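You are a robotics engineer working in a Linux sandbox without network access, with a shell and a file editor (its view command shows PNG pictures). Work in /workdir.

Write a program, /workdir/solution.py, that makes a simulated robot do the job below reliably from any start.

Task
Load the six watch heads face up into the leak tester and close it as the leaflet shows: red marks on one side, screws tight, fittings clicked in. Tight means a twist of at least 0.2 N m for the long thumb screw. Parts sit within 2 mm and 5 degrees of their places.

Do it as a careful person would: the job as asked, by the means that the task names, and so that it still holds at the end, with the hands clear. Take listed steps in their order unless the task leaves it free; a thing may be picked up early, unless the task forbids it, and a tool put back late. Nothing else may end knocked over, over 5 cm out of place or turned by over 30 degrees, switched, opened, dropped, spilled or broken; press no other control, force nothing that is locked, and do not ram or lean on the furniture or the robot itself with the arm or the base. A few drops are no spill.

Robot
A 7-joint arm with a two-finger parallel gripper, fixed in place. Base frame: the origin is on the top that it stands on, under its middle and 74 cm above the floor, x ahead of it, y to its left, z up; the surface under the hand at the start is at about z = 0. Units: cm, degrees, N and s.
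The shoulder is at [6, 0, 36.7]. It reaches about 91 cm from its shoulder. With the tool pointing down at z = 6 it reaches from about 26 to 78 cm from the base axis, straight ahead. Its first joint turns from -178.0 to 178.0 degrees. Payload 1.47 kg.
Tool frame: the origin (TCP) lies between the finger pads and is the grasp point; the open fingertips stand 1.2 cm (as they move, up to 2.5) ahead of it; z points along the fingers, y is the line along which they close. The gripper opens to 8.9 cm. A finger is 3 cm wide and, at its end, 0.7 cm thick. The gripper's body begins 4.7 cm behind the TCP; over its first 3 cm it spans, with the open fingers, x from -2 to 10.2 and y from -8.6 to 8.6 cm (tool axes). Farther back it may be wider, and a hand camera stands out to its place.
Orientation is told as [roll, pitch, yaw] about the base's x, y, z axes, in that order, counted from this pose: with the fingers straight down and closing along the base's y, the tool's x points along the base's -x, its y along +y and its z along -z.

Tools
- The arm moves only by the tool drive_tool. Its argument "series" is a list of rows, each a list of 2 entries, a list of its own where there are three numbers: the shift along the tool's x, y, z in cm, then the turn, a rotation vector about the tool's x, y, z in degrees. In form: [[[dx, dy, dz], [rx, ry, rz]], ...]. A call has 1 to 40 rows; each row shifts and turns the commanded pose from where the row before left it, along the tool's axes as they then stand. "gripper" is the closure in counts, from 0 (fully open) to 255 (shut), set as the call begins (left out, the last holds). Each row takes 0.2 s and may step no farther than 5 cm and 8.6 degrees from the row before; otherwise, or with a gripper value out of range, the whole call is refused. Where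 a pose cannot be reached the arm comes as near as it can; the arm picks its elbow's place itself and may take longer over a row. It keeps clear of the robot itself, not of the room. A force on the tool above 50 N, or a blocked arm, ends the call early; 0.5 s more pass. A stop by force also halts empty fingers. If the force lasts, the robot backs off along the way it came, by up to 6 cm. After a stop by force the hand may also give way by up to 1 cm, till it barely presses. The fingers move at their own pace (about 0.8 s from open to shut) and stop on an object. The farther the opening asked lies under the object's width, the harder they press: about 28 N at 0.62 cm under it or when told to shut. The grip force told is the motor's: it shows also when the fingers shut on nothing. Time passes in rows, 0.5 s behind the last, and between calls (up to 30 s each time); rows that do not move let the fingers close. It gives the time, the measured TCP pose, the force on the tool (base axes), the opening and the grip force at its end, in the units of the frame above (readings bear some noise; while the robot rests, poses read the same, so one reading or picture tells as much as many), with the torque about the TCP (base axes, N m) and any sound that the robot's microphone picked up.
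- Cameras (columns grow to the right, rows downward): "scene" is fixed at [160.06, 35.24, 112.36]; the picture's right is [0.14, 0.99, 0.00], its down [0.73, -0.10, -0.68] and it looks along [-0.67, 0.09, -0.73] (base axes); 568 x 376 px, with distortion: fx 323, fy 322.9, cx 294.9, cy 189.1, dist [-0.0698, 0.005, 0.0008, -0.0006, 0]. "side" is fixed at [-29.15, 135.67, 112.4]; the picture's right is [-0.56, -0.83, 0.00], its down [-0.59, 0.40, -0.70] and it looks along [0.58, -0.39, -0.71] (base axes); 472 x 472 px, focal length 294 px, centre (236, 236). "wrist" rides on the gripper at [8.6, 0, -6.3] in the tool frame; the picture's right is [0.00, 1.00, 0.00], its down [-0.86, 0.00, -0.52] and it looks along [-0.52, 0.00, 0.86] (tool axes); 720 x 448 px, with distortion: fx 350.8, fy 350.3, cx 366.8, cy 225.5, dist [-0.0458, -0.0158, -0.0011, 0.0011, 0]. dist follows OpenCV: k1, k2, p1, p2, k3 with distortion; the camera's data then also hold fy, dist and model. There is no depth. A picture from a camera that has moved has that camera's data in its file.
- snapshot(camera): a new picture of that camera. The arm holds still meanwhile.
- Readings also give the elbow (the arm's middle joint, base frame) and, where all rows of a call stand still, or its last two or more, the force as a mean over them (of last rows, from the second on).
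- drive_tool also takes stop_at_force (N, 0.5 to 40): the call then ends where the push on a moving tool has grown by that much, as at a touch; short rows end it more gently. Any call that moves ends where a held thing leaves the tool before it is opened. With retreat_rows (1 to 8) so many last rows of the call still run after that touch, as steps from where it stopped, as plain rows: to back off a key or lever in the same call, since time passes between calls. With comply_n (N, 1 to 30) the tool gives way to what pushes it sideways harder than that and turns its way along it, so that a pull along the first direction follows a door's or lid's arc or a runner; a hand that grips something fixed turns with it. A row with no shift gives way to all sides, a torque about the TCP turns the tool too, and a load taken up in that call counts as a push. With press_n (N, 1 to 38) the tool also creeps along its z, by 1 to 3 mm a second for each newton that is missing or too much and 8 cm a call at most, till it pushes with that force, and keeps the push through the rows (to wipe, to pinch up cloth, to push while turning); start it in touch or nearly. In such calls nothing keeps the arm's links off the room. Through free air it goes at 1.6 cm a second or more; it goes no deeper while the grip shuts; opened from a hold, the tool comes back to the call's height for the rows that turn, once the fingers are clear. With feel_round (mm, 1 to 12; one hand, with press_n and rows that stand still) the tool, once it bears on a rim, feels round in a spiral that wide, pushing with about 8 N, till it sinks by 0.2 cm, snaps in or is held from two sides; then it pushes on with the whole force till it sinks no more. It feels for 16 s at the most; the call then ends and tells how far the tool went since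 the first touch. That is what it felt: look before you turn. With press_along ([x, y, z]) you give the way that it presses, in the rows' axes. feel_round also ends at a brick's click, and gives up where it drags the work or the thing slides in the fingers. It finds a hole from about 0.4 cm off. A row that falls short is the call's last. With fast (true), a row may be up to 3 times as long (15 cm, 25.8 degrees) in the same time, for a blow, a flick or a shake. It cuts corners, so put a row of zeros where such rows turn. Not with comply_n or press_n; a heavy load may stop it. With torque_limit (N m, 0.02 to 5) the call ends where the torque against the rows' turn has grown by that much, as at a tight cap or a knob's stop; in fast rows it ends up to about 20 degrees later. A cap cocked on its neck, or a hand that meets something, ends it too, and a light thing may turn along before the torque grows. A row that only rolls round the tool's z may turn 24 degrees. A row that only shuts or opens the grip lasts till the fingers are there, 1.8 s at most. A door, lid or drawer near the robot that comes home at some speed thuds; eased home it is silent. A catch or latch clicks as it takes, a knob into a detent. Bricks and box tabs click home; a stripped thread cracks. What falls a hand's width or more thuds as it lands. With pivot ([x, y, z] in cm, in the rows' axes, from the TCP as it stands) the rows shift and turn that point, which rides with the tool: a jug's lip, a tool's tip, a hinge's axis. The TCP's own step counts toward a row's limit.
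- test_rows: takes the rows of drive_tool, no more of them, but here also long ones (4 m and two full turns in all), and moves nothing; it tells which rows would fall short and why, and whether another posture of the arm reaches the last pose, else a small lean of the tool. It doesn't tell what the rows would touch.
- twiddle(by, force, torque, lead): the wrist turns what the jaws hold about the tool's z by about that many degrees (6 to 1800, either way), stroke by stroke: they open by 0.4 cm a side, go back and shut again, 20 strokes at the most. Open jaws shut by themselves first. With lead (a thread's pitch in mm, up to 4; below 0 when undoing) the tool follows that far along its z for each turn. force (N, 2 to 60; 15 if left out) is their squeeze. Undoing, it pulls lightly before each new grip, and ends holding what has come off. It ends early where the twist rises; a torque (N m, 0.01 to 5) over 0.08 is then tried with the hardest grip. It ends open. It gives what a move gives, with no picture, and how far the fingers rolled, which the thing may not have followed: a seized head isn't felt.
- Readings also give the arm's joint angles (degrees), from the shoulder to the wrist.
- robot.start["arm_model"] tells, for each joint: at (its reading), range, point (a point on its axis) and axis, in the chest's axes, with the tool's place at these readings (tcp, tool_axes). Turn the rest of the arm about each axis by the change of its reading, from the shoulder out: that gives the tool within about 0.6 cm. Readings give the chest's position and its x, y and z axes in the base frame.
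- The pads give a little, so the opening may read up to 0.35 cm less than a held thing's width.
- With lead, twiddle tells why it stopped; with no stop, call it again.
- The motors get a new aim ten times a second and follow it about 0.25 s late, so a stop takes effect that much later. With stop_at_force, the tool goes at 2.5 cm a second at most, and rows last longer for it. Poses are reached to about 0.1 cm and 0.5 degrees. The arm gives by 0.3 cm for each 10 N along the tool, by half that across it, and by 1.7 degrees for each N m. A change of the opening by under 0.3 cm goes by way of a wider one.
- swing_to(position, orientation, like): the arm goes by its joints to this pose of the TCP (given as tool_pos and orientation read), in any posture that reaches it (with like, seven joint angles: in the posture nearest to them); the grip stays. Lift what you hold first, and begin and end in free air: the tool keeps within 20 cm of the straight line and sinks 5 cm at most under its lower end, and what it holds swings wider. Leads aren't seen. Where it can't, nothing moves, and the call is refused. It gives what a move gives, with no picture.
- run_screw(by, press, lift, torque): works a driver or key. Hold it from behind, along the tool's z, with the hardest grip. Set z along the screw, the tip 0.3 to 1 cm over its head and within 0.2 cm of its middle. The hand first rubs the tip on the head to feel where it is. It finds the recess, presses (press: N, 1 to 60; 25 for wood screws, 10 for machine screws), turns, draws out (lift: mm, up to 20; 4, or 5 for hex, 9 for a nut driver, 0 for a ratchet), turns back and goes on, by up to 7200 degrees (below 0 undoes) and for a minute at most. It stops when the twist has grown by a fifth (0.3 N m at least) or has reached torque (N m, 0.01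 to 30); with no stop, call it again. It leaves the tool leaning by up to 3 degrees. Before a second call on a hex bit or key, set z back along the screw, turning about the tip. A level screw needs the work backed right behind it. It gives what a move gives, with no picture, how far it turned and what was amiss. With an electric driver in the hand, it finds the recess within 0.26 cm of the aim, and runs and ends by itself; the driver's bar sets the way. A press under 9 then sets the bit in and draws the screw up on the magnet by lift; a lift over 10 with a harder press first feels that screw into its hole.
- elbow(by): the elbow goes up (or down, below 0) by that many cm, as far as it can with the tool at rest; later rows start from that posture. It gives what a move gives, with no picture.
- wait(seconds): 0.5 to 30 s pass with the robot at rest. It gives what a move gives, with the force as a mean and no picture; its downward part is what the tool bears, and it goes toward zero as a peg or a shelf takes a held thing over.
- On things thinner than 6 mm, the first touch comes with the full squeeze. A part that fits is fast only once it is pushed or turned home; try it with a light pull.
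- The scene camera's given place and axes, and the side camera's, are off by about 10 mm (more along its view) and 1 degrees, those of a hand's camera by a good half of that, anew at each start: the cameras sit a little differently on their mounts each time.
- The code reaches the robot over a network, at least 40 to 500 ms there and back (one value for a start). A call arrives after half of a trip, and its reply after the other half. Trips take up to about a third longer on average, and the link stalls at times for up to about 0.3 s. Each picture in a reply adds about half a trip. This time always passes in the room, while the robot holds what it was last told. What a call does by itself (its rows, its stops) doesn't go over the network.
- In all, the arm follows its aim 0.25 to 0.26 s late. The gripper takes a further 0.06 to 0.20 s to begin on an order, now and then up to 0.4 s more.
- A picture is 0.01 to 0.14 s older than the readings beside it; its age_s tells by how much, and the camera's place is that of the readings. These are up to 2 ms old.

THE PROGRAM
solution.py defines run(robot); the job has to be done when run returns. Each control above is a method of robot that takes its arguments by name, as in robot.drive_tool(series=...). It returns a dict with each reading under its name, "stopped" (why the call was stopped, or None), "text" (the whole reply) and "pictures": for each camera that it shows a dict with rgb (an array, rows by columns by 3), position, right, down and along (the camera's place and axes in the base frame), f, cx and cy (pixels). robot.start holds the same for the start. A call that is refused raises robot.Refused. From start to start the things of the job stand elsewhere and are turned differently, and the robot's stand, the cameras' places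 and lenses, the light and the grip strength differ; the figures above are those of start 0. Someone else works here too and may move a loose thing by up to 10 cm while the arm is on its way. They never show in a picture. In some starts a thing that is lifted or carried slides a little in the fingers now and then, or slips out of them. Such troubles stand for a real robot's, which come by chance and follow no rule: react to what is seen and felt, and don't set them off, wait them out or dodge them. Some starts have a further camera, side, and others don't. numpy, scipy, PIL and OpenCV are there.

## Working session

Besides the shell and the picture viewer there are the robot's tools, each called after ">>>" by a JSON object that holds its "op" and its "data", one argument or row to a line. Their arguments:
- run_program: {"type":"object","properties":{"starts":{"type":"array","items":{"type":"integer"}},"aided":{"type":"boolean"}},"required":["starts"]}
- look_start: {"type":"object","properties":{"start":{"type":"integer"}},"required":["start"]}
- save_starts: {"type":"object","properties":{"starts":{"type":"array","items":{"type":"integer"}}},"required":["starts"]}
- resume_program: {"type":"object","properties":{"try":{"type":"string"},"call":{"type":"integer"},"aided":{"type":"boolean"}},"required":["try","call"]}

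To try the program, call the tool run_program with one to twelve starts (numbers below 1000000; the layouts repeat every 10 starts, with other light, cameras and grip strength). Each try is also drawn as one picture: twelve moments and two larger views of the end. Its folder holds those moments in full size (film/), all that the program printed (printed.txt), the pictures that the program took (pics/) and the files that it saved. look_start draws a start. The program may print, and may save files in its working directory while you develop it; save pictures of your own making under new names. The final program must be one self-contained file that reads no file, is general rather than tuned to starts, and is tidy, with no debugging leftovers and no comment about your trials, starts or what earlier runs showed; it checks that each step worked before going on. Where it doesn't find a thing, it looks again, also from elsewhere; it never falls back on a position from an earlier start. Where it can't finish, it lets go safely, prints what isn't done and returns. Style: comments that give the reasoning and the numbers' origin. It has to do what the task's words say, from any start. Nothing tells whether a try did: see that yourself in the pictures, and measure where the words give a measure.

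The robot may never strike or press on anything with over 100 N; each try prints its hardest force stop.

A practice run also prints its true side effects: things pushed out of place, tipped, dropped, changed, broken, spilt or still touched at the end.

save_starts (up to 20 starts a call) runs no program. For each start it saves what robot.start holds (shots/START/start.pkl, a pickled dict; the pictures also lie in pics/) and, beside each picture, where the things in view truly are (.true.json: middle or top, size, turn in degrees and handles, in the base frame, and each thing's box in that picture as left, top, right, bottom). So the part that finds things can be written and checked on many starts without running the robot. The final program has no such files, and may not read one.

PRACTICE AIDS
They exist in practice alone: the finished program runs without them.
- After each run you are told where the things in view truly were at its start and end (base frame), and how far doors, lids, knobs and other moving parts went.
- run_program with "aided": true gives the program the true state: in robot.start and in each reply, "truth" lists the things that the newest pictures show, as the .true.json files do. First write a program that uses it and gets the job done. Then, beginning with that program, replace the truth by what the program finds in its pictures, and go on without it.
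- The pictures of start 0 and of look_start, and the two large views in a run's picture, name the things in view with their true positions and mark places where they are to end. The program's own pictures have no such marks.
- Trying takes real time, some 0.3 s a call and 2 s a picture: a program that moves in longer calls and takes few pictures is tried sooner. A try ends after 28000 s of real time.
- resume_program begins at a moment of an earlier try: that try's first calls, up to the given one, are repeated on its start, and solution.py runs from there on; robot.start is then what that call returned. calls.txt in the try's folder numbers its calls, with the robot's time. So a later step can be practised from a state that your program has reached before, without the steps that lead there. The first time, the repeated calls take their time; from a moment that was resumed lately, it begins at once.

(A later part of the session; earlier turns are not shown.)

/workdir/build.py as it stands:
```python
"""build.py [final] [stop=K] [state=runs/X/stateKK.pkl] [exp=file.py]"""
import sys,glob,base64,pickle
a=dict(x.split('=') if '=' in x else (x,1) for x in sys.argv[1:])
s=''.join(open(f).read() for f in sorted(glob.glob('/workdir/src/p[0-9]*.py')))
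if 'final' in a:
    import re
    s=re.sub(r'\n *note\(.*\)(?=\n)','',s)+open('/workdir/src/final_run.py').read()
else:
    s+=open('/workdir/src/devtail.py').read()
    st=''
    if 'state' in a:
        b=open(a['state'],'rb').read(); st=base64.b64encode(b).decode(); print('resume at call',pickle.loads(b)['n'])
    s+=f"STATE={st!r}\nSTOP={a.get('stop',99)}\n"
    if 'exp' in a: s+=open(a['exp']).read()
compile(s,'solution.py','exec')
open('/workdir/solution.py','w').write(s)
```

```bash
cd /workdir; cat src/p3_parts.py
```

```text
# ----------------------------------------------------------------------------------------
# The parts. Their sizes were measured from close pictures, to about 0.2 mm.
# ----------------------------------------------------------------------------------------

TRAY = 0.6                                      # the trays' top
FLOOR = 1.2                                     # the top of the tester's base plate
CORNERS = [(5.4, 5.4), (-5.4, -5.4), (5.4, -5.4), (-5.4, 5.4)]      # screws, crosswise
BUSH_TOP = 2.35                                 # the threaded bushes that take the screws
POCKETS = [on_circle(2.87, angle, 0.3) for angle in (90, 210, 330)]  # in a rack's frame
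RACK_STEP = 1.8                                 # a rack's hub carries the next rack this high
TUBE_HEIGHT = 5.0
LID_UNDER, LID_TOP = 0.6, 1.6                   # the lid's plate, over its spigot's end


class Kind:
    """What is known of one kind of part.
    rest: the height of its foot in the tray. solids: (x, y, radius, top) cylinders round it.
    rings: (height over its foot, [(radius, mix)]) by which it is searched for.
    marks: points whose `mark_mix` is highest at the right yaw, which repeats by `period`."""

    def __init__(self, name, number, rest, outline, rings, solids, marks=(), mark_mix=None,
                 period=None):
        self.name, self.number, self.rest, self.outline = name, number, rest, outline
        self.rings, self.solids = rings, solids
        self.marks, self.mark_mix, self.period = np.array(marks), mark_mix, period
        self.freedoms = LEVEL + (SPIN if period else [])
        self.bare = outline                     # its outline when it is out of its holder


def base_kind():
    """Its frame has the red mark on the -x side, as the lid's has."""
    outline = Outline().box((0, 0, FLOOR), 7.45, 7.45, BLUE, FAR)
    outline.box((-6.85, 0, FLOOR), 0.43, 2.2, RED, count=8)
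    outline.rim((0, 0, 1.78), 5.68, LIGHT, NEAR, 90).rim((0, 0, FLOOR), 5.68, LIGHT, FAR, 90)
    outline.rim((0, 0, 1.78), 6.07, -LIGHT, FAR, 90).rim((0, 0, FLOOR), 6.07, -LIGHT, NEAR, 90)
    for x, y in CORNERS:
        outline.rim((x, y, BUSH_TOP), 0.76, -BLUE, FAR, 20).solid(x, y, 0.76, FLOOR, BUSH_TOP)
    marks = [(-6.85, y, FLOOR) for y in np.linspace(-2.2, 2.2, 9)]
    return Kind("tester base", 1, 0, outline, (1.5, [(5.6, LIGHT), (6.15, -LIGHT)]),
                [(0, 0, 7.5, FLOOR)] + [(x, y, 0.8, BUSH_TOP) for x, y in CORNERS],
                marks, RED, 360)


def rack_kind():
    """Its three-cornered socket is turned like the base's peg at the same yaw."""
    outline = Outline().rim((0, 0, 0.3), 5.04, CREAM, count=120).solid(0, 0, 0.8, 0.3, 2.2)
    marks = []
    for pocket in POCKETS:
        outline.rim(pocket, 1.99, LIGHT, FAR)   # the shaded inner wall of a pocket
        marks += [pocket + on_circle(2.04, angle, 0.1) for angle in range(0, 360, 12)]
    return Kind("watch rack", 2, TRAY, outline, (0.3, [(5.04, CREAM)]),
                [(0, 0, 5.05, 0.3), (0, 0, 0.8, 2.4)], marks, -LIGHT, 120)


def head_kind():
    """The orange ring shows only on the face."""
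    outline = Outline().rim((0, 0, 1.03), 1.69, RED).rim((0, 0, 1.03), 1.455, -RED)
    outline.rim((0, 0, 0.89), 1.925, -LIGHT, FAR).rim((0, 0, 0.1), 1.925, -LIGHT, NEAR)
    return Kind("watch head", 6, 1.05, outline, (1.03, [(1.75, RED), (1.4, -RED)]),
                [(0, 0, 1.95, 1.05)])


def tube_kind():
    outline = Outline().rim((0, 0, 0), 5.2, -SMOKY, FAR, 120).rim((0, 0, 0), 5.6, SMOKY, NEAR, 120)
    outline.rim((0, 0, TUBE_HEIGHT), 5.6, SMOKY, FAR, 120)
    outline.rim((0, 0, TUBE_HEIGHT), 5.2, -SMOKY, NEAR, 120)
    outline.flank(0, 0, 5.6, 0, TUBE_HEIGHT, SMOKY)
    return Kind("chamber tube", 1, TRAY, outline, (TUBE_HEIGHT, [(5.6, SMOKY)]),
                [(0, 0, 5.6, TUBE_HEIGHT)])


def lid_kind():
    outline = Outline().box((0, 0, LID_TOP), 6.59, 6.59, BLUE, FAR, 30)
    outline.box((0, 0, LID_UNDER), 6.59, 6.59, BLUE, NEAR, 30)
    outline.box((-6.0, 0, LID_TOP), 0.45, 2.2, RED, count=8)
    outline.rim((0, 0, 3.2), 1.61, -BLUE, FAR).solid(0, 0, 1.6, LID_TOP, 3.2)
    for x, y in CORNERS:
        outline.rim((x, y, LID_TOP), 0.35, -BLUE, count=12)
    for x in (-4, 4):
        outline.rim((x, 0, LID_TOP), 1.29, -BLUE, count=30).solid(x, 0, 0.76, LID_TOP, 2.6)
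    marks = [(-6.0, y, LID_TOP) for y in np.linspace(-2.2, 2.2, 9)]
    solids = [(0, 0, 9.3, LID_TOP), (0, 0, 1.6, 3.2), (-4, 0, 0.8, 2.6), (4, 0, 0.8, 2.6)]
    return Kind("lid", 1, TRAY, outline, (3.2, [(1.61, -BLUE)]), solids, marks, RED, 360)


def screw_kind():
    outline, bare = [Outline().post(0, 0, 1.26, 6.0, 7.0, -LIGHT) for _ in range(2)]
    kind = Kind("thumb screw", 4, 0.8, outline, (6.8, [(1.3, -LIGHT)]), [(0, 0, 1.3, 7.1)])
    kind.bare = bare.flank(0, 0, 0.29, 0, 4.5, ANY).rim((0, 0, 0), 0.29, ANY, NEAR, 24)
    return kind


def pump_kind():
    outline, bare = [Outline().rim((0, 0, 1.2), 0.98, ANY, NEAR).flank(0, 0, 1.02, 1.2, 6.3, ANY)
                     .solid(0, 0, 1.18, 7.1, 7.6) for _ in range(2)]
    outline.rim((0, 0, 7.58), 1.18, -LIGHT, FAR)
    kind = Kind("hand pump", 1, 0.8, outline, (7.5, [(1.2, -LIGHT)]), [(0, 0, 1.2, 7.9)])
    kind.bare = bare                            # in the hand its cap is black on black
    return kind


def valve_kind():
    outline = Outline().post(0, 0, 0.855, 1.56, 2.86, DEEP_RED)
    return Kind("bleed valve", 1, 0.8, outline, (2.6, [(0.9, RED)]), [(0, 0, 0.9, 2.9)])


def gauge_kind():
    """The needle's hub counts as much as the dial's edge, which a gleaming bezel can hide."""
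    outline = Outline().rim((0, 0, 3.18), 1.905, LIGHT).rim((0, 0, 3.18), 0.155, -LIGHT)
    return Kind("pressure gauge", 1, 0.8, outline, (3.18, [(1.95, LIGHT)]), [(0, 0, 2.1, 3.2)])


BASE, RACK, HEAD, TUBE, LID = base_kind(), rack_kind(), head_kind(), tube_kind(), lid_kind()
SCREW, PUMP, VALVE, GAUGE = screw_kind(), pump_kind(), valve_kind(), gauge_kind()
KINDS = (RACK, HEAD, TUBE, LID, SCREW, PUMP, VALVE, GAUGE)


def best_yaw(kind, place, views):
    """The yaw, to 2 degrees, at which a part's marks show best."""
    yaws = np.arange(0, kind.period, 2.0)
    points = np.array([carry(upright(place, yaw), kind.marks) for yaw in yaws])
    score = np.zeros(len(yaws))
    for view in views:
        pixels = view.project(points)
        shows = view.sample(pixels, view.free()) == 255
        if shows.any():
            tone = view.sample(pixels) @ kind.mark_mix
            score += np.sum((tone - np.median(tone[shows])) * shows, axis=1)
    return yaws[np.argmax(score)]


def search(kind, views, reaches=(6, 3, 2)):
    """Fits of the kind's outline at its likeliest places in the views, the best first."""
    height, rings = kind.rings
    fits = []
    for place in ring_places(views, kind.rest + height, rings, kind.number + 4):
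        place = place - UP * height
        frame = upright(place, best_yaw(kind, place, views) if kind.period else 0)
        fits.append(Fit(kind.outline, frame, views, kind.freedoms, reaches))
    return sorted(fits, key=lambda fit: -fit.score)


def search_fallen(kind, views):
    """The same for a part that may lie aslant, on the table or on anything up to the lid."""
    height, rings = kind.rings
    freedoms = kind.freedoms + HEIGHT + LEAN
    fits = []
    for view, rest in itertools.product(views, np.arange(0, 8, 1.5)):
        for place in ring_places([view], rest + height, rings, kind.number + 2):
            place = place - UP * height
            frame = upright(place, best_yaw(kind, place, [view]) if kind.period else 0)
            fit = Fit(kind.outline, frame, [view], freedoms, (10, 6, 3, 2))
            if fit.score > 0.3:
                fits.append(Fit(kind.outline, fit.frame, views, freedoms, (15, 10, 6, 3, 2)))
    return sorted((fit for fit in fits if fit.score > 0.3 and -0.5 < fit.frame[2, 3] < 10),
                  key=lambda fit: -fit.score)
```

```bash
cd /workdir; cat src/p4_arm.py
```

```text
# ----------------------------------------------------------------------------------------
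# The arm
# ----------------------------------------------------------------------------------------

SHOULDER = np.array([6.0, 0.0, 36.7])
HIGH = 36.0                                     # a height that clears the leaflet with any load
STILL = [[0, 0, 0], [0, 0, 0]]                  # a row that lets 0.2 s pass


def hand_pose(place, yaw, pitch=0.0):
    """A tool pose with the fingers closing level. Pitch raises the camera's side."""
    return pose(place, tool_axes([0, pitch, yaw]))


def azimuth(place):
    return np.degrees(np.arctan2(place[1] - SHOULDER[1], place[0] - SHOULDER[0]))


def polar(tool):
    """Azimuth, radius, height, roll, pitch and heading. At heading 0 the camera is on the far
    side and the last joint in the middle of its range."""
    place = tool[:3, 3]
    roll, pitch, yaw = orientation_of(tool)
    return np.array([azimuth(place), np.linalg.norm((place - SHOULDER)[:2]), place[2],
                     roll, pitch, wrap(yaw - azimuth(place) - 180)])


def from_polar(values):
    angle, radius, height, roll, pitch, heading = values
    return pose(SHOULDER * (1, 1, 0) + on_circle(radius, angle, height),
                tool_axes([roll, pitch, angle + 180 + heading]))


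def arc(start, goal, pace=4.0):
    """Poses from start to goal round the first joint, so that the wrist never winds up."""
    first, change = polar(start), polar(goal) - polar(start)
    change[0] = wrap(change[0])
    length = np.hypot(np.linalg.norm(change[1:3]),
                      np.radians(change[0]) * (first[1] + max(change[1], 0)))
    angle = np.linalg.norm([change[3], change[4], change[0] + change[5]])
    count = int(max(length / pace, angle / 8)) + 1
    return [from_polar(first + change * k / count) for k in range(1, count + 1)]


def line(start, goal, pace=4.0):
    shift, vector = goal[:3, 3] - start[:3, 3], turn_vector(goal[:3, :3] @ start[:3, :3].T)
    count = int(max(np.linalg.norm(shift) / pace, np.linalg.norm(vector) / 8)) + 1
    return [nudged(start, np.r_[shift, vector] * k / count) for k in range(1, count + 1)]


def stretch(tool):
    """How far the wrist point is from the shoulder. By the arm's model it lies 24.7 cm behind
    the TCP and 7.6 cm inward."""
    along = tool[:3, 2]
    flange = tool[:3, 3] - 24.7 * along - SHOULDER
    outward = unit(flange * (1, 1, 0))
    return np.linalg.norm(flange - 7.6 * unit(outward - (outward @ along) * along))


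def in_reach(tool):
    """Whether the arm gets there with its elbow up. The elbow's limits keep the stretch between
    13.4 and 64.9 cm, and a sideways lean uses up the last joint's +-175 degrees."""
    angle, _, _, _, _, heading = polar(tool)
    sideways = np.degrees(np.arcsin(abs(on_circle(1, angle + 90) @ tool[:3, 2])))
    return 14.0 < stretch(tool) < 63.6 and abs(heading) + 2 * sideways < 150


class Arm:
    """`tool` is the measured pose. `aim` is the commanded one, from which rows count."""

    def __init__(self, robot):
        self.robot = robot
        self.sounds = []
        self._read(robot.start)
        self.aim = self.tool

    def _read(self, reply):
        self.reply = reply
        self.tool = pose(reply["tool_pos"], tool_axes(reply["orientation"]))
        self.width = reply["grip_width"]
        self.force = np.array(reply["ft_force"])
        self.joints = reply["joint angles"]
        self.sounds += re.findall("[a-z]+", str(reply.get("heard") or ""))

    def call(self, name, **arguments):
        """A control that moves the tool in a way of its own."""
        self._read(getattr(self.robot, name)(**arguments))
        self.aim = self.tool

    def miss(self):
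        """How far the tool is from its aim, with 4 degrees counting as 1 cm."""
        miss = inverse(self.aim) @ self.tool
        return max(np.linalg.norm(miss[:3, 3]), np.linalg.norm(turn_vector(miss[:3, :3])) / 4)

    def follow(self, poses, rest=0, **options):
        """Drives through the poses and rests for some rows. False if it did not get there."""
        steps = [inverse(a) @ b for a, b in zip([self.aim] + poses, poses)]
        rows = [[step[:3, 3].tolist(), turn_vector(step[:3, :3]).tolist()] for step in steps]
        rows += [STILL] * rest
        start, self.aim = self.aim, (poses or [self.aim])[-1]
        for first in range(0, len(rows), 40):
            self._read(self.robot.drive_tool(series=rows[first:first + 40], **options))
            stop = self.reply["stopped"] or ""
            if "as far along" in stop:          # a touch leaves the aim on the rows' line
                way = self.aim[:3, 3] - start[:3, 3]
                share = (self.aim[:3, 3] - self.tool[:3, 3]) @ way / (way @ way + 1e-9)
                self.aim = shifted(self.aim, -share * way)
                return False
            if stop or "out of reach" in self.reply["text"]:
                self.aim = self.tool
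                return False
        if self.miss() > 0.5:                   # near its limits the arm lags
            self._read(self.robot.drive_tool(series=[STILL] * 3))
        return self.miss() < 0.8

    def move(self, goal, pace=4.0, **options):
        return self.follow(line(self.aim, goal, pace), **options)

    def rise(self, by, **options):
        return self.move(raised(self.aim, by), **options)

    def fingers(self, width):
        """Sets the opening, which falls by 0.0357 cm a count from 9 cm. 0 grips."""
        counts = 255 if width == 0 else int(np.clip((9.0 - width) / 0.0357, 0, 255))
        self.follow([], rest=1, gripper=counts)

    def swing(self, goal):
        """Goes to the goal by the joints, with the elbow over the line to the hand and the wrist
        unwound, where every joint has room. False if there is no such way."""
        angle, _, _, _, _, heading = polar(goal)
        try:
            self.call("swing_to", position=goal[:3, 3].tolist(),
                      orientation=orientation_of(goal).tolist(),
                      like=[float(angle), 0, 0, 120, 0, 40, float(-heading)])
        except self.robot.Refused:
            return False
        if not self.reply["stopped"]:
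            self.aim = goal
        return not self.reply["stopped"]

    def steer(self, goal):
        """The joints stick by 1 mm or so, and each small move shakes them loose, so the miss
        that is measured is made up for in small moves."""
        self.move(goal, 0.5)
        for _ in range(3):
            miss = (goal[:3, 3] - self.tool[:3, 3]) * (1, 1, 0)
            if np.linalg.norm(miss) < 0.06:
                break
            self.move(shifted(self.aim, 0.6 * miss))

    def straighten(self):
        """The elbow drifts sideways as the hand turns, and in the end into a joint's limit.
        Raising it as far as it goes brings it back over the line to the hand."""
        if abs(self.joints[2]) > 15:
            self._read(self.robot.elbow(by=20))

    def twisted(self):
        """Passing a singular posture can turn the shoulder or the wrist right over."""
        return max(abs(self.joints[2]), abs(self.joints[4])) > 90

    def climb(self):
        self.rise(max(HIGH - self.aim[2, 3], 0))

    def untwist(self, goal):
        """Swings into a plain posture over the goal. That can take the hand far off its line,
        so it is done at a height that clears the leaflet."""
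        self.climb()
        options = (raised(goal, HIGH - goal[2, 3]),
                   from_polar([azimuth(self.aim[:3, 3]), 44, HIGH, 0, 0, 0]))
        return any(map(self.swing, filter(in_reach, options)))

    def unwind(self):
        """Rolls the last joint back to the middle of its range."""
        count = int(abs(self.joints[6]) / 8) + 1
        self.follow([self.aim @ upright((0, 0, 0), -self.joints[6] * k / count)
                     for k in range(1, count + 1)])


class Grip:
    """How a kind of part is held. width: between the pads. low: the fingers' lowest corner over
    the part's foot. play: how much wider the fingers open. draw: the lift that frees it from
    its holder. offset: the held wall's distance from the part's middle."""

    def __init__(self, width, low, play, draw, offset=0.0):
        self.width, self.low, self.play, self.draw, self.offset = width, low, play, draw, offset

    def tool(self, frame, yaw, pitch, side=1):
        """The tool's pose on a part. A pitched finger holds the part close to its low corner,
        so that little of its depth is lost."""
        edge = -np.clip(pitch / 12, -1, 1) * (self.low < 3)
        height = self.low + (FINGER_HALF - abs(edge)) * np.sin(np.radians(abs(pitch)))
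        tool = frame @ hand_pose(UP * height, yaw, pitch)
        return tool @ pose([-edge, side * self.offset, -fingertip(self.width)])


GRIPS = {RACK: Grip(1.6, 0.68, 1.2, 1.5), HEAD: Grip(3.9, 0.33, 0.7, 1.5),
         TUBE: Grip(0.6, 3.5, 1.2, 1.5, offset=5.29), LID: Grip(3.2, 1.8, 1.2, 1.5),
         SCREW: Grip(2.55, 5.6, 1.2, 7.0), PUMP: Grip(2.36, 5.8, 1.2, 2.0),
         VALVE: Grip(1.75, 1.4, 1.2, 2.0), GAUGE: Grip(4.1, 1.6, 1.0, 2.0)}
```

```bash
cd /workdir; cat src/p5_bench.py
```

```text
# ----------------------------------------------------------------------------------------
# The bench: what stands where, and how the hand gets about
# ----------------------------------------------------------------------------------------

# A true fit scores 0.6 and more unless it is in glare. A false one reaches 0.4 in a search of
# the whole bench, but only 0.25 at one given place.
SURE, LIKELY = 0.5, 0.4


class Part:
    def __init__(self, kind, frame):
        self.kind, self.frame = kind, frame
        self.fitted = False                     # it sits in the tester
        self.shunned = []                       # closing directions that did not work

    def solids(self, frame=None):
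        """Rows of (x, y, radius, low, top) in the base frame."""
        frame = self.frame if frame is None else frame
        return [(*carry(frame, (x, y, 0))[:2], radius, frame[2, 3], frame[2, 3] + top)
                for x, y, radius, top in self.kind.solids]


def gaps(points, solids):
    """For each point, about how far it is from the nearest solid."""
    x, y, radius, _, top = np.array(solids).T
    sideways = np.hypot(points[:, :1] - x, points[:, 1:2] - y) - radius
    return np.maximum(sideways, points[:, 2:] - top).min(axis=1)


def view_pose(target, distance, heading, pitch):
    """The tool pose that has the target in the middle of the picture."""
    tool = hand_pose(target, azimuth(target) + 180 + heading, pitch)
    return shifted(tool, target - carry(tool @ CAMERA, (0, 0, distance)))


class Bench:
    def __init__(self, robot):
        self.arm = Arm(robot)
        self.mount = np.eye(4)
        self.base = None
        self.parts = []
        self.stands = []                        # solids of the leaflet's and the screws' stands
        self.unknown = 9.0                      # how high things not yet found may reach
        self.held = None                        # the part in the hand
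        self.in_hand = None                     # its frame in the tool's

    def held_frame(self):
        return self.arm.tool @ self.in_hand

    def standing(self, without=None):
        return [solid for part in [self.base] + self.parts
                if part is not without and part is not self.held for solid in part.solids()]

    def solids(self, without=None):
        """All that the hand must keep off. Beside a part that lies on the bare table, the
        fingers may go below the trays' top."""
        floor = min(self.unknown, without.frame[2, 3]) if without else self.unknown
        return [(0, 0, 500, 0, floor)] + self.stands + self.standing(without)

    def blockers(self, without=None):
        """All that may hide a part from the camera."""
        return self.standing(without) + (self.held.solids(self.held_frame()) if self.held else [])

    def route(self, goal):
        """Up, over and down to the goal, as low as leaves 1.5 cm to spare."""
        start, points = self.arm.aim, hand_points(self.arm.width)
        if self.held:
            reach = max(solid[2] for solid in self.held.kind.solids)
            foot = [on_circle(r, a) for r in (reach / 2, reach) for a in range(0, 360, 15)]
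            points = np.vstack([points, carry(self.in_hand, foot)])
        solids = self.solids()
        for height in np.arange(min(start[2, 3], goal[2, 3], HIGH), HIGH + 1, 1.0):
            first, last = [raised(end, max(height - end[2, 3], 0)) for end in (start, goal)]
            if all(gaps(carry(tool, points), solids).min() > 1.5
                   for tool in [first] + arc(first, last, 1.5)):
                break
        return line(start, first) + arc(first, last) + line(last, goal)

    def travel(self, goal):
        """Goes to the goal; a second time from a fresh posture if the arm does not get there,
        or ends so twisted that it may not get on."""
        arm = self.arm
        for fresh in (arm.twisted(), True):
            if fresh:
                note("UNTWIST", arm.joints)
                arm.untwist(goal)
            way = self.route(goal)
            arrived = arm.follow(way, rest=1)
            if self.held:
                self.check_held(way)
            if arrived:
                arm.straighten()
                if fresh or self.held or not arm.twisted():
                    return
        raise Trouble("the hand was stopped on its way")

    def check_held(self, way=()):
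        """If the part has left the fingers, it fell somewhere along the way so far."""
        if self.arm.width > GRIPS[self.held.kind].width - 0.4:
            return
        here = self.arm.tool
        way = list(way) or [here]
        way = way[:np.argmin([apart(tool, here) for tool in way]) + 1]
        places = [carry(tool @ self.in_hand, (0, 0, 0)) * (1, 1, 0) for tool in way[::-4]]
        note("SLIP", self.held.kind.name, places)
        raise Lost(self.held, places)

    def look(self):
        picture = self.arm.robot.snapshot(camera="wrist")["pictures"]["wrist"]
        return View(picture, self.arm.width, self.mount)

    def look_from(self, tool):
        self.travel(tool)
        return self.look()

    def views_of(self, target, distance):
        """Two views of a place from different sides, as far as the hand gets there."""
        views = []
        for side in (1, -1):
            options = [view_pose(target, distance + more, side * heading, pitch)
                       for more in (0, 6) for heading in (35, 70, 15, 110)
                       for pitch in (15, 25, 5, 35, -5, 45, -15)]
            for tool in filter(in_reach, options):
                if gaps(carry(tool, hand_points(self.arm.width)), self.solids()).min() > 2:
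                    views.append(self.look_from(tool))
                    break
        return views

    def glimpse(self, angle):
        """Looks straight down from well over the leaflet. Gives the best fit of the base, if
        any, and the view. The fit's height is left free for the camera's unknown mount."""
        arm, tool = self.arm, from_polar([angle, 44, HIGH, 0, 25, 0])
        arm.climb()
        if not arm.swing(tool):
            arm.follow(arc(arm.aim, tool), rest=1)
        view = self.look()
        fits = [Fit(BASE.outline, fit.frame, [view], BASE.freedoms + HEIGHT)
                for fit in search(BASE, [view], (10, 6, 3, 2))]
        note("glimpse", *fits[:2])
        return max(fits, key=lambda fit: fit.score, default=None), view

    def find_base(self):
        """Turns farther and farther from where the hand began, first to the side where watch
        heads show. At the picture's side a finger may hide the red mark, so the base is looked
        at once more from straight above, where a true fit scores 0.85 and a false one 0.35."""
        self.arm.fingers(9)
        first, side = azimuth(self.arm.aim[:3, 3]), 0
        for offset in (0, 20, 45, 70, -20, -45, -70):
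            fit, view = self.glimpse(first + side * offset)
            if not side:
                heads = [head.frame for head in search(HEAD, [view]) if head.score > SURE]
                side = np.copysign(1, wrap(azimuth(heads[0][:3, 3]) - first) if heads else -first)
            if fit and fit.score > 0.3:
                fit, view = self.glimpse(azimuth(fit.frame[:3, 3]))
                if fit and fit.score > 0.6 and self.calibrate(fit.frame, view):
                    return
        raise Trouble("the tester's base is nowhere to be seen")

    def calibrate(self, frame, first_view):
        """Fits the camera's mount and the base together. The mount is off by up to 1.2 cm, and
        only views that differ in heading and pitch tell that from an error in the place."""
        frame = raised(frame, -frame[2, 3])
        self.base = Part(BASE, frame)
        # The leaflet's stand is 42 cm long and 27 cm high, and begins 18 cm to the base's +y.
        self.stands = [(*carry(frame, (x, 27, 0))[:2], 9, 0, 27) for x in range(-18, 19, 6)]
        centre = frame[:3, 3] + UP * FLOOR
        views = [first_view] + [
            self.look_from(view_pose(centre, *where))
            for where in ((25, 60, 20), (24, 125, 0), (22, 0, 0), (24, -125, 0), (22, -60, 10))]
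        fit = Fit(BASE.outline, frame, views, BASE.freedoms, (30, 20, 12, 6, 3, 2, 2),
                  calibrate=True)
        note("calibrated", fit)
        self.base.frame = fit.frame
        if fit.match < 0.7:
            self.mount[:] = np.eye(4)
        return fit.match >= 0.7

    def on_bench(self, fit):
        """Whether a fit lies within 10 cm of the trays, and so is no drawing on the leaflet."""
        x, y, _ = carry(inverse(self.base.frame), fit.frame[:3, 3])
        return abs(x) < 50 and -28 < y < 19

    def survey(self):
        """Finds the parts in the trays, which lie at the base's two ends."""
        views = [view for x in (25, -25)
                 for view in self.views_of(carry(self.base.frame, (x, -2, 0)), 33)]
        for kind in KINDS:
            fits = [fit for fit in search(kind, views) if fit.score > SURE and self.on_bench(fit)]
            note("survey", kind.name, *[fit.score for fit in fits])
            self.parts += [Part(kind, fit.frame) for fit in fits[:kind.number]]
        for kind in KINDS:
            while len(self.of_kind(kind)) < kind.number:
                self.parts.append(Part(kind, self.hunt(kind)))
        self.stands += [(*part.frame[:2, 3], 0.8, 0, 6.8) for part in self.of_kind(SCREW)]
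        self.unknown = TRAY

    def of_kind(self, kind):
        return [part for part in self.parts if part.kind is kind]

    def hunt(self, kind, places=(), lost=None):
        """The frame of a part that is lost or not yet known. It is looked for at these places
        first, then all over the bench."""
        others = [part.frame for part in self.of_kind(kind) if part is not lost]
        around = [carry(self.base.frame, (x, y, 0)) for y in (-2, -14) for x in (25, -25, 0)]
        for place, distance in [(place, 28) for place in places] + [(p, 33) for p in around]:
            views = self.views_of(place, distance)
            fits = [fit for fit in search_fallen(kind, views) if self.on_bench(fit) and
                    all(np.linalg.norm((fit.frame - other)[:3, 3]) > 1 for other in others)]
            note("hunt", kind.name, place, *fits[:3])
            if fits:
                views = self.views_of(fits[0].frame[:3, 3], 22) or views
                fit = self.measure(kind, fits[0].frame, views, lost)
                if fit.score > SURE:
                    return fit.frame
        raise Trouble(f"a {kind.name} is nowhere to be seen")

    def measure(self, kind, frame, views, part):
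        """Fits a part with all its freedoms. A flat part can lie aslant on a rim; a slim one
        stands or topples, so that a small lean of it is the fit's error."""
        freedoms, blockers = kind.freedoms + HEIGHT, self.blockers(part)
        for reaches in ((10, 6, 3), (3, 2)):
            fit = Fit(kind.outline, frame, views, freedoms + LEAN, reaches, blockers)
            frame = fit.frame
        note("closer", fit)
        if lean_of(frame) < (1.5 if kind in (RACK, HEAD, LID) else 10):
            middle = carry(frame, UP * kind.rings[0])
            frame = upright(middle - UP * kind.rings[0], yaw_of(frame))
            fit = Fit(kind.outline, frame, views, freedoms, (3, 2), blockers)
        return fit

    def refit(self, part, view, freedoms=None):
        """The part's frame, if it shows near where it was or is hidden; otherwise None. The
        wider search is for a tray that has been nudged."""
        fits = []
        for reaches in ((6, 3, 2), (16, 10, 6, 3, 2)):
            fits.append(Fit(part.kind.outline, part.frame, [view], freedoms or part.kind.freedoms,
                            reaches, self.blockers(part)))
            note("spot", part.kind.name, fits[-1], fits[-1].frame[:3, 3] - part.frame[:3, 3])
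            if fits[0].count < 25:
                return part.frame
            if fits[-1].match > 0.6:
                break
        best = max(fits, key=lambda fit: fit.match)
        return best.frame if best.match > LIKELY else None

    def spot(self, part, view, freedoms=None):
        """Brings a part's place up to date; False if it is gone."""
        frame = self.refit(part, view, freedoms)
        if frame is not None:
            part.frame = frame
        return frame is not None
```

```bash
cd /workdir; cat src/p6_job.py
```

```text
# ----------------------------------------------------------------------------------------
# Handling parts
# ----------------------------------------------------------------------------------------

# Where to try a part that does not go in: twice on the spot, since the arm alone errs by
# 1 mm, then in rings about as far apart as the holes' play.
TRIES = [np.zeros(3)] * 2 + [on_circle(radius, angle) for radius, step in ((0.13, 90), (0.25, 45))
                             for angle in range(0, 360, step)]


class Handler(Bench):
    def crowding(self, tool, part):
        """A cost for having the open hand there: infinite out of reach, high where it touches,
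        and rising near other things and near the ends of the arm's reach."""
        grip = GRIPS[part.kind]
        drawn = raised(tool, grip.draw + 1)
        if not (in_reach(tool) and in_reach(drawn)):
            return np.inf
        room = gaps(carry(tool, hand_points(grip.width + grip.play)), self.solids(part))
        touch = 50 + 200 * -room.min() if room.min() < 0.02 else 0
        strain = max(16.5 - stretch(drawn), stretch(tool) - 62, 0)
        _, _, _, _, pitch, heading = polar(tool)
        return (touch + np.sum(np.clip(1 - room / 1.2, 0, 1) ** 2) + 3 * strain
                + abs(pitch) / 2 + (heading / 90) ** 2)

    def placing(self, part, in_hand, goal):
        """The best (cost, tool pose) that puts the part on the goal, or on a turn of it that
        looks the same."""
        tools = [goal @ upright((0, 0, 0), yaw) @ inverse(in_hand)
                 for yaw in range(0, 360, part.kind.period or 10)]
        return min(((self.crowding(tool, part), tool) for tool in tools), key=lambda pair: pair[0])

    def plan(self, part, goal):
        """The grasp that is best for taking the part and for putting it on the goal."""
        grip, options = GRIPS[part.kind], []
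        for pitch in (0, -5, 5, -10, 10, -15, 15, -20, 20, 25, 30, 35, 40):
            grasps = [grip.tool(part.frame, yaw, pitch, side) for yaw in range(0, 360, 10)
                      for side in ((1, -1) if grip.offset else (1,))]
            if part.kind is LID:                # its sockets stand on the boss's -x and +x
                grasps = [tool for tool in grasps if abs(tool[:3, 1] @ part.frame[:3, 0]) < 0.5]
            costs = [self.crowding(tool, part) +
                     sum(20 * (tool[:3, 1] @ way) ** 4 for way in part.shunned) for tool in grasps]
            for k in np.argsort(costs)[:12 if part.kind.period else 2]:
                if costs[k] < np.inf:
                    cost, _ = self.placing(part, inverse(grasps[k]) @ part.frame, goal)
                    options.append((costs[k] + cost, grasps[k]))
        cost, grasp = min(options, key=lambda pair: pair[0], default=(np.inf, None))
        note("plan", part.kind.name, cost)
        if cost == np.inf:
            raise Trouble(f"there is no way to hold the {part.kind.name}")
        return grasp

    def hover(self, tool, height):
        """The pose over this one from which to look, leaning as needed to stay in reach."""
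        over = raised(tool, height)
        options = [over @ pose((0, 0, 0), turn((0, extra, 0))) for extra in (0, 5, -5, 10, -10)]
        return next(filter(in_reach, options), over)

    def reach_for(self, part, grasp):
        """Brings the open fingers round the part, where a last look shows it."""
        arm, grip = self.arm, GRIPS[part.kind]
        in_hand = inverse(grasp) @ part.frame
        self.travel(self.hover(grasp, 6))
        if not self.spot(part, self.look()):
            raise Lost(part, [part.frame[:3, 3]])
        grasp = part.frame @ inverse(in_hand)
        arm.fingers(grip.width + grip.play)
        arm.move(raised(grasp, 2.5))
        if not arm.move(grasp, 0.4, stop_at_force=6) and arm.tool[2, 3] > grasp[2, 3] + 0.2:
            part.shunned.append(grasp[:3, 1])
            raise Lost(part, [part.frame[:3, 3]])

    def take(self, part, goal):
        arm, grip = self.arm, GRIPS[part.kind]
        grasp = self.plan(part, goal)
        side = (inverse(grasp) @ part.frame)[1, 3]
        self.reach_for(part, grasp)
        arm.fingers(0)
        if abs(arm.width - grip.width) > 0.4:
            part.shunned.append(grasp[:3, 1])
            raise Lost(part, [part.frame[:3, 3]])
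        self.held, self.in_hand = part, inverse(arm.tool) @ part.frame
        self.in_hand[1, 3] = side               # the fingers centre it between them
        part.fitted = False
        arm.rise(grip.draw, pace=1.0)
        self.check_held()

    def see_in_hand(self):
        """Measures how the held part has slid. The long parts look alike all along the line
        of sight, so for them only the slide under their weight and a tilt are fitted."""
        self.check_held()
        kind, view = self.held.kind, self.look()
        frame = view.tool @ self.in_hand
        along, across = view.tool[:3, 0], view.tool[:3, 1]
        lever = frame[:3, 3] - carry(view.tool, (0, 0, fingertip(view.width) - 1))
        freedoms = [slide(UP, 0.3), slide(across, 0.05)]
        if kind not in (SCREW, PUMP):
            freedoms += [slide(np.cross(across, UP), 0.2)]
        if kind in (SCREW, PUMP, RACK, LID, TUBE):
            freedoms += [swivel(across, 2, lever)]
        if kind in (RACK, LID, TUBE):
            freedoms += [swivel(along, 1, lever)] + kind.freedoms[2:]
        fits = [Fit(kind.bare, raised(frame, -drop), [view], freedoms, (5, 3, 2))
                for drop in (0, 0.3, 0.6, 0.9)]
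        fit = max(fits, key=lambda fit: fit.match)
        note("held", fit, np.array([np.cross(across, UP), across, UP]) @ (fit.frame[:3, 3] - frame[:3, 3]), turn_vector(view.tool[:3, :3].T @ fit.frame[:3, :3] @ frame[:3, :3].T @ view.tool[:3, :3]))
        if fit.match > 0.45:
            self.in_hand = inverse(view.tool) @ fit.frame
        return view

    def over(self, goal):
        """How high the held part stands over the goal."""
        return self.held_frame()[2, 3] - goal[2, 3]

    def steer(self, frame):
        self.arm.steer(frame @ inverse(self.in_hand))
        self.check_held()

    def sink(self, goal, enough):
        """Lowers the held part until it bears, and tells how high over the goal it stands.
        A stop on a chamfer eases the hand sideways, so it goes on while it gains."""
        height = np.inf
        while True:
            last, height = height, self.over(goal)
            note("sink", self.held_frame()[:3, 3] - goal[:3, 3])
            if height < enough or last - height < 0.08:
                return height
            self.arm.rise(-height - 0.4, pace=0.1, stop_at_force=4)
            self.check_held()

    def bring(self, goal, entry, holder):
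        """Carries the held part to over the goal, sees that the holder is still there, and
        gives the turn of the goal that the part is to take."""
        _, tool = self.placing(self.held, self.in_hand, goal)
        goal = tool @ self.in_hand
        self.travel(raised(tool, entry + 1.5))
        if self.refit(holder, self.see_in_hand()) is None:
            raise Lost(holder, [holder.frame[:3, 3]])
        self.steer(raised(goal, entry + 1.5))   # lined up before it passes its neighbours
        return goal

    def enter(self, goal, entry, tries=TRIES):
        """Gets the held part onto the goal, whose hole or peg begins `entry` cm over it.
        False if it still stands too high at the last try."""
        for count, offset in enumerate(tries):
            if count:
                self.arm.rise(entry + 0.35 - self.over(goal), pace=0.5)
            enough = min(entry / 2 + 0.01 * count, 0.25)
            self.steer(shifted(goal, offset + UP * (entry + 0.35)))
            if self.sink(goal, enough) < enough:
                return True
            self.see_in_hand()                  # it may only have slid in the fingers
            if self.over(goal) < enough:
                return True
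        return False

    def release(self, kind):
        """Opens no wider than the neighbours allow, and draws the fingers up off the part."""
        arm, self.held = self.arm, None
        arm.fingers(GRIPS[kind].width + GRIPS[kind].play)
        arm.rise(2.5, pace=1.0)
        arm.move(self.hover(arm.aim, 4), gripper=0, rest=1)

    def let_go(self, frame, holder):
        """Releases the held part, and checks that it stands where it was put. A head may tip
        its rack by 7 degrees until the other two balance it."""
        part = self.held
        part.frame, part.fitted = frame, True
        self.release(part.kind)
        view = self.look()
        self.spot(holder, view)
        give = HEIGHT + LEAN if part.kind is HEAD else [slide(UP, 0.1)]
        seen = self.refit(part, view, part.kind.freedoms + give)
        if seen is None or apart(seen, frame) > (0.5 if part.kind is HEAD else 0.3):
            raise Lost(part, [frame[:3, 3]])
        return view

    def put_back(self):
        """Sets the held part down where it was taken from."""
        kind, home = self.held.kind, self.held.frame
        entry = GRIPS[kind].draw - 1
        self.travel(raised(home @ inverse(self.in_hand), entry + 1.5))
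        self.see_in_hand()
        self.enter(home, entry)
        self.release(kind)
```

```bash
cd /workdir; cat src/p7_job.py; cat src/final_run.py; cat src/devtail.py; cat lg.sh sm.sh
```

```text
# ----------------------------------------------------------------------------------------
# The job
# ----------------------------------------------------------------------------------------

CLOSED = FLOOR + TUBE_HEIGHT - LID_UNDER        # the height of the lid's foot on the tube
SCREW_START, SCREW_SEAT = 2.3, 1.7              # a screw tip's height before and after turning
LEAD = 0.1                                      # an M6 thread's advance in a turn
TIGHT = 0.3                                     # N m: the 0.2 asked for, and half as much again


class Job(Handler):
    def __init__(self, robot):
        super().__init__(robot)
        self.screws = []                        # in the order of CORNERS

    @property
    def lid(self):
        return self.of_kind(LID)[0]

    def next_part(self, kind):
        loose = [part for part in self.of_kind(kind) if not part.fitted]
        return min(loose, key=lambda part: apart(part.frame, self.base.frame))

    def install(self, part, holder, seat, insert):
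        """Takes a part and has `insert` put it on its seat, a pose in the holder's frame.
        What slips, or what someone has moved, is looked for, and the step begins anew."""
        for _ in range(6):
            try:
                self.take(part, holder.frame @ seat)
                insert(holder.frame @ seat)
                return part
            except Lost as lost:
                note("LOST", lost.part.kind.name)
                if lost.part is holder:
                    self.put_back()
                    self.follow_tester(holder)
                else:
                    self.release(part.kind)
                    part.frame, part.fitted = self.hunt(part.kind, lost.places, part), False
        raise Trouble(f"the {part.kind.name} keeps getting away")

    def follow_tester(self, holder):
        """Finds the tester again by its base or its lid. All that sits in it went along."""
        frame = self.hunt(holder.kind, [holder.frame[:3, 3]], holder)
        frame = upright((*frame[:2, 3], holder.frame[2, 3]), yaw_of(frame))
        shift = frame @ inverse(holder.frame)
        for part in [self.base] + [part for part in self.parts if part.fitted]:
            part.frame = shift @ part.frame

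    def stack(self, part, seat, entry):
        """Sets a part on the base or on what stands there already."""
        def insert(goal):
            goal = self.bring(goal, entry, self.base)
            # A head that hangs on its pocket's rim mostly drops in once it is let go.
            if part.kind is HEAD:
                self.enter(goal, entry, TRIES[:4])
            elif not self.enter(goal, entry):
                raise Trouble(f"the {part.kind.name} does not go on")
            view = self.let_go(goal, self.base)
            if part.kind is not HEAD:           # what follows goes by its true place
                self.spot(part, view)

        return self.install(part, self.base, seat, insert)

    def in_pocket(self, head, seat, views):
        """Whether a head lies face up and flat; on the pocket's rim it would lean by 4 degrees."""
        goal = self.base.frame @ seat
        fit = self.measure(HEAD, goal, views, head)
        note("pocket", fit, fit.frame[:3, 3] - goal[:3, 3])
        return fit.match > SURE and lean_of(fit.frame) < 3 and apart(fit.frame, goal) < 0.3

    def load_rack(self, level):
        """Puts a rack on its peg, which is 0.7 cm long, and a head in each pocket."""
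        rack = self.stack(self.next_part(RACK), pose(UP * level), 0.7)
        seats = [inverse(self.base.frame) @ rack.frame @ pose(pocket) for pocket in POCKETS]
        heads = [self.stack(self.next_part(HEAD), seat, 0.3) for seat in seats]
        for _ in range(3):
            views = self.views_of(rack.frame[:3, 3], 20)
            amiss = [(head, seat) for head, seat in zip(heads, seats)
                     if not self.in_pocket(head, seat, views)]
            if not amiss:
                return
            for head, seat in amiss:
                head.frame = self.hunt(HEAD, [head.frame[:3, 3]], head)
                self.stack(head, seat, 0.3)
        raise Trouble("a watch head does not lie flat in its pocket")

    def put_tube(self):
        """It is lined up before it passes the upper rack, 4 cm over its seat."""
        self.stack(self.next_part(TUBE), pose(UP * FLOOR), 4.0)

    def put_lid(self):
        """Both frames have the red mark at -x, so the marks come to one side."""
        self.stack(self.lid, pose(UP * CLOSED), LID_UNDER)

    def drop_screw(self, screw, corner):
        """Leads a screw through the lid and lets it go just over its bush: a held screw jerks
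        the hand when the thread takes it."""
        def insert(hole):
            hole = self.bring(hole, 1.2, self.lid)
            if not self.enter(hole, 1.2):
                raise Trouble("a screw does not go through the lid")
            bush = pose(carry(self.base.frame, (*corner, SCREW_START)), hole[:3, :3])
            self.steer(raised(bush, 0.45))
            self.let_go(bush, self.lid)

        return self.install(screw, self.lid, pose((*corner, LID_TOP - 1.2)), insert)

    def put_screws(self):
        for corner in CORNERS:
            self.screws.append(self.drop_screw(self.next_part(SCREW), corner))

    def twist(self, screw, degrees):
        """Turns a screw in by so many degrees at most. Tells how far the fingers rolled and
        whether it came tight, and measures the screw's new height."""
        arm = self.arm
        # Gripped high, so that the fingertips end clear of the lid.
        grasp = GRIPS[SCREW].tool(upright(screw.frame[:3, 3] + UP * 0.4),
                                  azimuth(screw.frame[:3, 3]) + 180, 0)
        self.reach_for(screw, grasp)
        rolled, stop = 0, ""
        while rolled < degrees - 6 and not stop:
            arm.call("twiddle", by=min(degrees - rolled, 1800), lead=10 * LEAD, torque=TIGHT)
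            rolled += max(arm.reply.get("fingers rolled", 0), 1)
            stop = arm.reply["stopped"] or ""
        arm.rise(3, pace=1.0)
        arm.unwind()
        arm.swing(raised(grasp, 6))
        screw.frame = raised(screw.frame, -LEAD * rolled / 720)     # between still and driven
        self.spot(screw, self.look(), HEIGHT)
        note("TURNED", rolled, stop, screw.frame[2, 3])
        return rolled, "torque asked" in stop

    def drive_screw(self, number, degrees):
        """Turns a screw until it is tight, or by so many degrees if that is less than the six
        turns that it needs. One that spins on its bush without sinking is put in afresh."""
        screw = self.screws[number]
        for _ in range(4):
            before = screw.frame[2, 3]
            rolled, tight = self.twist(screw, degrees)
            height = screw.frame[2, 3]
            if tight and height > SCREW_SEAT + 0.3:
                raise Trouble("a screw jams before it is home")
            if tight or rolled >= degrees - 6 and degrees < 2160 and before - height > 0.25:
                return
            if rolled > 1440 and height > SCREW_START - 0.15:
                self.drop_screw(screw, CORNERS[number])
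        raise Trouble("a screw does not come tight")

    def tighten(self):
        """Crosswise, and the first only once the one across from it holds the lid level.
        Each screw eases those before it a little, so these are tried once more."""
        self.drive_screw(0, 1900)
        for number in (1, 0, 2, 3, 1, 0, 2):
            self.drive_screw(number, 2900)

    def press(self, feel):
        """Pushes the held fitting down with 18 N, which overcomes its catch. The arm gives
        0.03 cm for each newton, so rising by that much takes the push off again."""
        arm = self.arm
        arm.call("drive_tool", series=[STILL] * 10, press_n=18,
                 press_along=(-arm.tool[2, :3]).tolist(), **({"feel_round": 3} if feel else {}))
        arm.rise(0.03 * arm.force[2], pace=0.1)
        arm.aim = arm.tool

    def click_in(self, kind, x, foot, depth):
        """Presses a fitting into the socket at `x` on the lid, where its foot ends at the height
        `foot`, `depth` under the socket's mouth. It is in when it withstands a light pull."""
        arm = self.arm

        def insert(goal):
            goal = self.bring(goal, depth, self.lid)
            for offset in TRIES[:6]:
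                arm.sounds.clear()
                self.steer(shifted(goal, offset + UP * (depth + 0.35)))
                self.sink(goal, 0.3)
                for _ in range(2):
                    if "snap" not in arm.sounds:
                        # Feeling round finds the hole, but drags the tester once it is found.
                        self.press(feel=self.over(goal) > 0.3)
                home = "snap" in arm.sounds or self.over(goal) < 0.15
                note("pressed", self.held_frame()[:3, 3] - goal[:3, 3], arm.sounds)
                arm.rise(depth + 0.8, pace=0.1, stop_at_force=4)
                self.check_held()
                if home and arm.reply["stopped"]:
                    return self.let_go(goal, self.lid)
                self.see_in_hand()
            raise Trouble(f"the {kind.name} does not click in")

        self.spot(self.lid, self.look())
        self.install(self.next_part(kind), self.lid, pose((x, 0, foot)), insert)

    def steps(self):
        """The leaflet's steps. The pump goes into the socket with the black collar and the
        valve into the one with the red collar, beside the red mark."""
        return [("finding the tester", self.find_base),
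                ("finding the parts", self.survey),
                ("the lower rack and its three heads", lambda: self.load_rack(FLOOR)),
                ("the upper rack and its three heads", lambda: self.load_rack(FLOOR + RACK_STEP)),
                ("the tube", self.put_tube),
                ("the lid", self.put_lid),
                ("putting in the screws", self.put_screws),
                ("tightening the screws", self.tighten),
                ("the pump", lambda: self.click_in(PUMP, 4, 1.85, 0.75)),
                ("the bleed valve", lambda: self.click_in(VALVE, -4, 1.85, 0.75)),
                ("the gauge", lambda: self.click_in(GAUGE, 0, 2.3, 0.9))]

    def withdraw(self):
        """Leaves nothing in the hand, and the hand clear. A part that cannot be put back is
        lowered until it bears, and let go there."""
        if self.held:
            try:
                self.put_back()
            except Trouble:
                if self.arm.width > 0.2:
                    self.arm.rise(-self.held_frame()[2, 3], pace=0.3, stop_at_force=4)
                self.release(self.held.kind)
        self.arm.rise(10, rest=1)


def run(robot):
    job = Job(robot)
    steps = job.steps()
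    try:
        while steps:
            steps[0][1]()
            steps.pop(0)
    except (Trouble, robot.Refused) as trouble:
        print(f"Stopped: {trouble}.")
    job.withdraw()
    if steps:
        print("Not done: " + "; ".join(name for name, _ in steps) + ".")
    else:
        print("The leak tester is loaded and closed.")


# ---- dev ----
import pickle, base64, traceback, time
np.set_printoptions(suppress=True, precision=2, linewidth=200)
BYNAME = {k.name: k for k in (BASE, RACK, HEAD, TUBE, LID, SCREW, PUMP, VALVE, GAUGE)}
def note(*a):
    def f(x):
        if isinstance(x, Fit): return f'<{x.frame[:3,3]} y{yaw_of(x.frame):.1f} l{lean_of(x.frame):.1f} m{x.match:.2f} n{x.count}>'
        if isinstance(x, float): return f'{x:.2f}'
        return str(x)
    LOG.append('# ' + ' '.join(map(f, a)))
LOG = []; SEEN = {}
class Proxy:
    def __init__(s, r, n=0): s.r = r; s.start = r.start; s.Refused = r.Refused; s.n = n; s.w = r.start.get('grip_width'); s.last = r.start
    def __getattr__(s, name):
        def call(**k):
            rep = getattr(s.r, name)(**k); s.n += 1
            kk = {a: (len(b) if a == 'series' else b) for a, b in k.items() if a not in ('press_along', 'position', 'orientation', 'like')}
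            if name == 'snapshot':
                pickle.dump(dict(pic=rep['pictures'][k['camera']], w=s.w), open(f's{s.n:04d}.pkl', 'wb'))
                LOG.append(f'{s.n} snap')
                tr = rep.get('truth') or []
                for t in (tr['things'] if isinstance(tr, dict) else tr):
                    c = np.r_[t['centre'], (t.get('tilt') or 0) / 10]; old = SEEN.setdefault(t['name'], [])
                    if not any(np.linalg.norm(c - o) < 0.15 for o in old) and t.get('tilt') is not None and 'plug' not in t['name']:
                        old.append(c)
                        if s.n > 30 or len(old) > 1 and ('base' in t['name'] or 'board' in t['name']): LOG.append(f"#T {t['name']} {t['centre']} yaw {t.get('yaw')} tilt {t.get('tilt')} z {t.get('foot_top_z')}")
            elif 'tool_pos' in rep:
                s.w = rep['grip_width']; s.last = rep
                extra = [l for l in rep['text'].split('\n') if not l.startswith(('time', 'tool_pos', 'orientation', 'ft_force', 'wrist_torque', 'grip_width', 'finger_force', 'joint angles', 'elbow', 'chest', 'mean force', 'joints allow'))]
                LOG.append(f"{s.n} {name[:5]} {kk} t{rep['time']:.0f} p{rep['tool_pos']} o{rep['orientation']} F{rep['ft_force']} T{rep['wrist_torque']} w{rep['grip_width']} q{[round(x) for x in rep['joint angles']]} {' | '.join(extra)}".replace("'", '').replace(', ', ',').replace('series: ', 'n').replace('stop_at_force: ', 'sf').replace('gripper: ', 'g').replace('the force on the tool changed by as much as was asked; the commanded pose now lies on the rows line,as far along as the tool got', 'SF').replace('out of reach,approached as far as the arm can', 'OOR'))
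            else: LOG.append(f"{s.n} {name} {rep['text']}")
            return rep
        return call
def dump(job, k):
    def plain(v):
        if isinstance(v, Part): return ('PART', id(v), {**v.__dict__, 'kind': v.kind.name})
        if isinstance(v, list): return [plain(x) for x in v]
        return v
    st = {a: plain(v) for a, v in job.__dict__.items() if a != 'arm'}
    pickle.dump(dict(st=st, aim=job.arm.aim, k=k, n=job.arm.robot.n, last={a: b for a, b in job.arm.robot.last.items() if a not in ('pictures', 'truth')}), open(f'state{k:02d}.pkl', 'wb'))
def restore(job, S):
    seen = {}
    def live(v):
        if isinstance(v, tuple) and v and isinstance(v[0], str) and v[0] == 'PART':
            if v[1] not in seen:
                p = Part.__new__(Part); p.__dict__.update(v[2]); p.kind = BYNAME[v[2]['kind']]; seen[v[1]] = p
            return seen[v[1]]
        if isinstance(v, list): return [live(x) for x in v]
        return v
    for a, v in S['st'].items(): setattr(job, a, live(v))
    if 'unknown' not in S['st']: job.unknown = TRAY
    job.arm.aim = S['aim']
def run(robot):
    S = pickle.loads(base64.b64decode(STATE)) if STATE else None
    if S: robot.start.update({a: b for a, b in S['last'].items() if a not in robot.start})
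    job = Job(Proxy(robot, S['n'] if S else 0))
    if S: restore(job, S)
    try:
        steps = job.steps()
        for k in range(S['k'] if S else 0, min(len(steps), STOP)):
            dump(job, k)
            note('=== STEP', k, steps[k][0], 'call', job.arm.robot.n)
            steps[k][1]()
            if k == 1: note('mount', job.mount[:3, 3], turn_vector(job.mount[:3, :3]), 'base', job.base.frame[:3, 3], yaw_of(job.base.frame), [(p.kind.name[-5:], p.frame[:2, 3].round(1).tolist()) for p in job.parts])
        dump(job, min(len(steps), STOP))
        experiment(job)
        if STOP >= len(steps): job.withdraw(); job.look(); print('ALL DONE', [l for l in LOG if 'LOST' in l or 'SLIP' in l or 'UNTW' in l].__len__())
    except Exception:
        LOG.append(traceback.format_exc()); print(LOG[max(i for i, l in enumerate(LOG) if 'STEP' in l or i == 0)], traceback.format_exc()[-160:])
        try:
            job.look(); job.withdraw(); job.look()
        except Exception: pass
    finally:
        open('log.txt', 'w').write('\n'.join(LOG) + '\n')
def experiment(job): pass
# lg.sh [run] : compact log
d=$(ls -d /workdir/runs/${1:-}* | tail -1); echo $d
sed -e 's/ T\[[^]]*\]//' -e 's/ q\[[^]]*\]//' -e 's/ t[0-9]* p/ p/' -e 's/the force on the tool changed by as much as was asked; the commanded pose now lies on the rows line,as far along as the tool got/SF/' $d/log.txt
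# summary of a batch
for d in /workdir/runs/$1*; do echo "== $(basename $d) last: $(grep STEP $d/log.txt | tail -1)"; sh /workdir/lg.sh $(basename $d) | grep -E 'SLIP|LOST|UNTW|closer.*ZZ|leant|passed its limit|blocked|drive.*OOR|thud|crack|Trouble|Error' | sed -e 's/array(//g' | cut -c1-190; done
```

```bash
cd /workdir; python3 build.py stop=2
```

```text
(no output)
```

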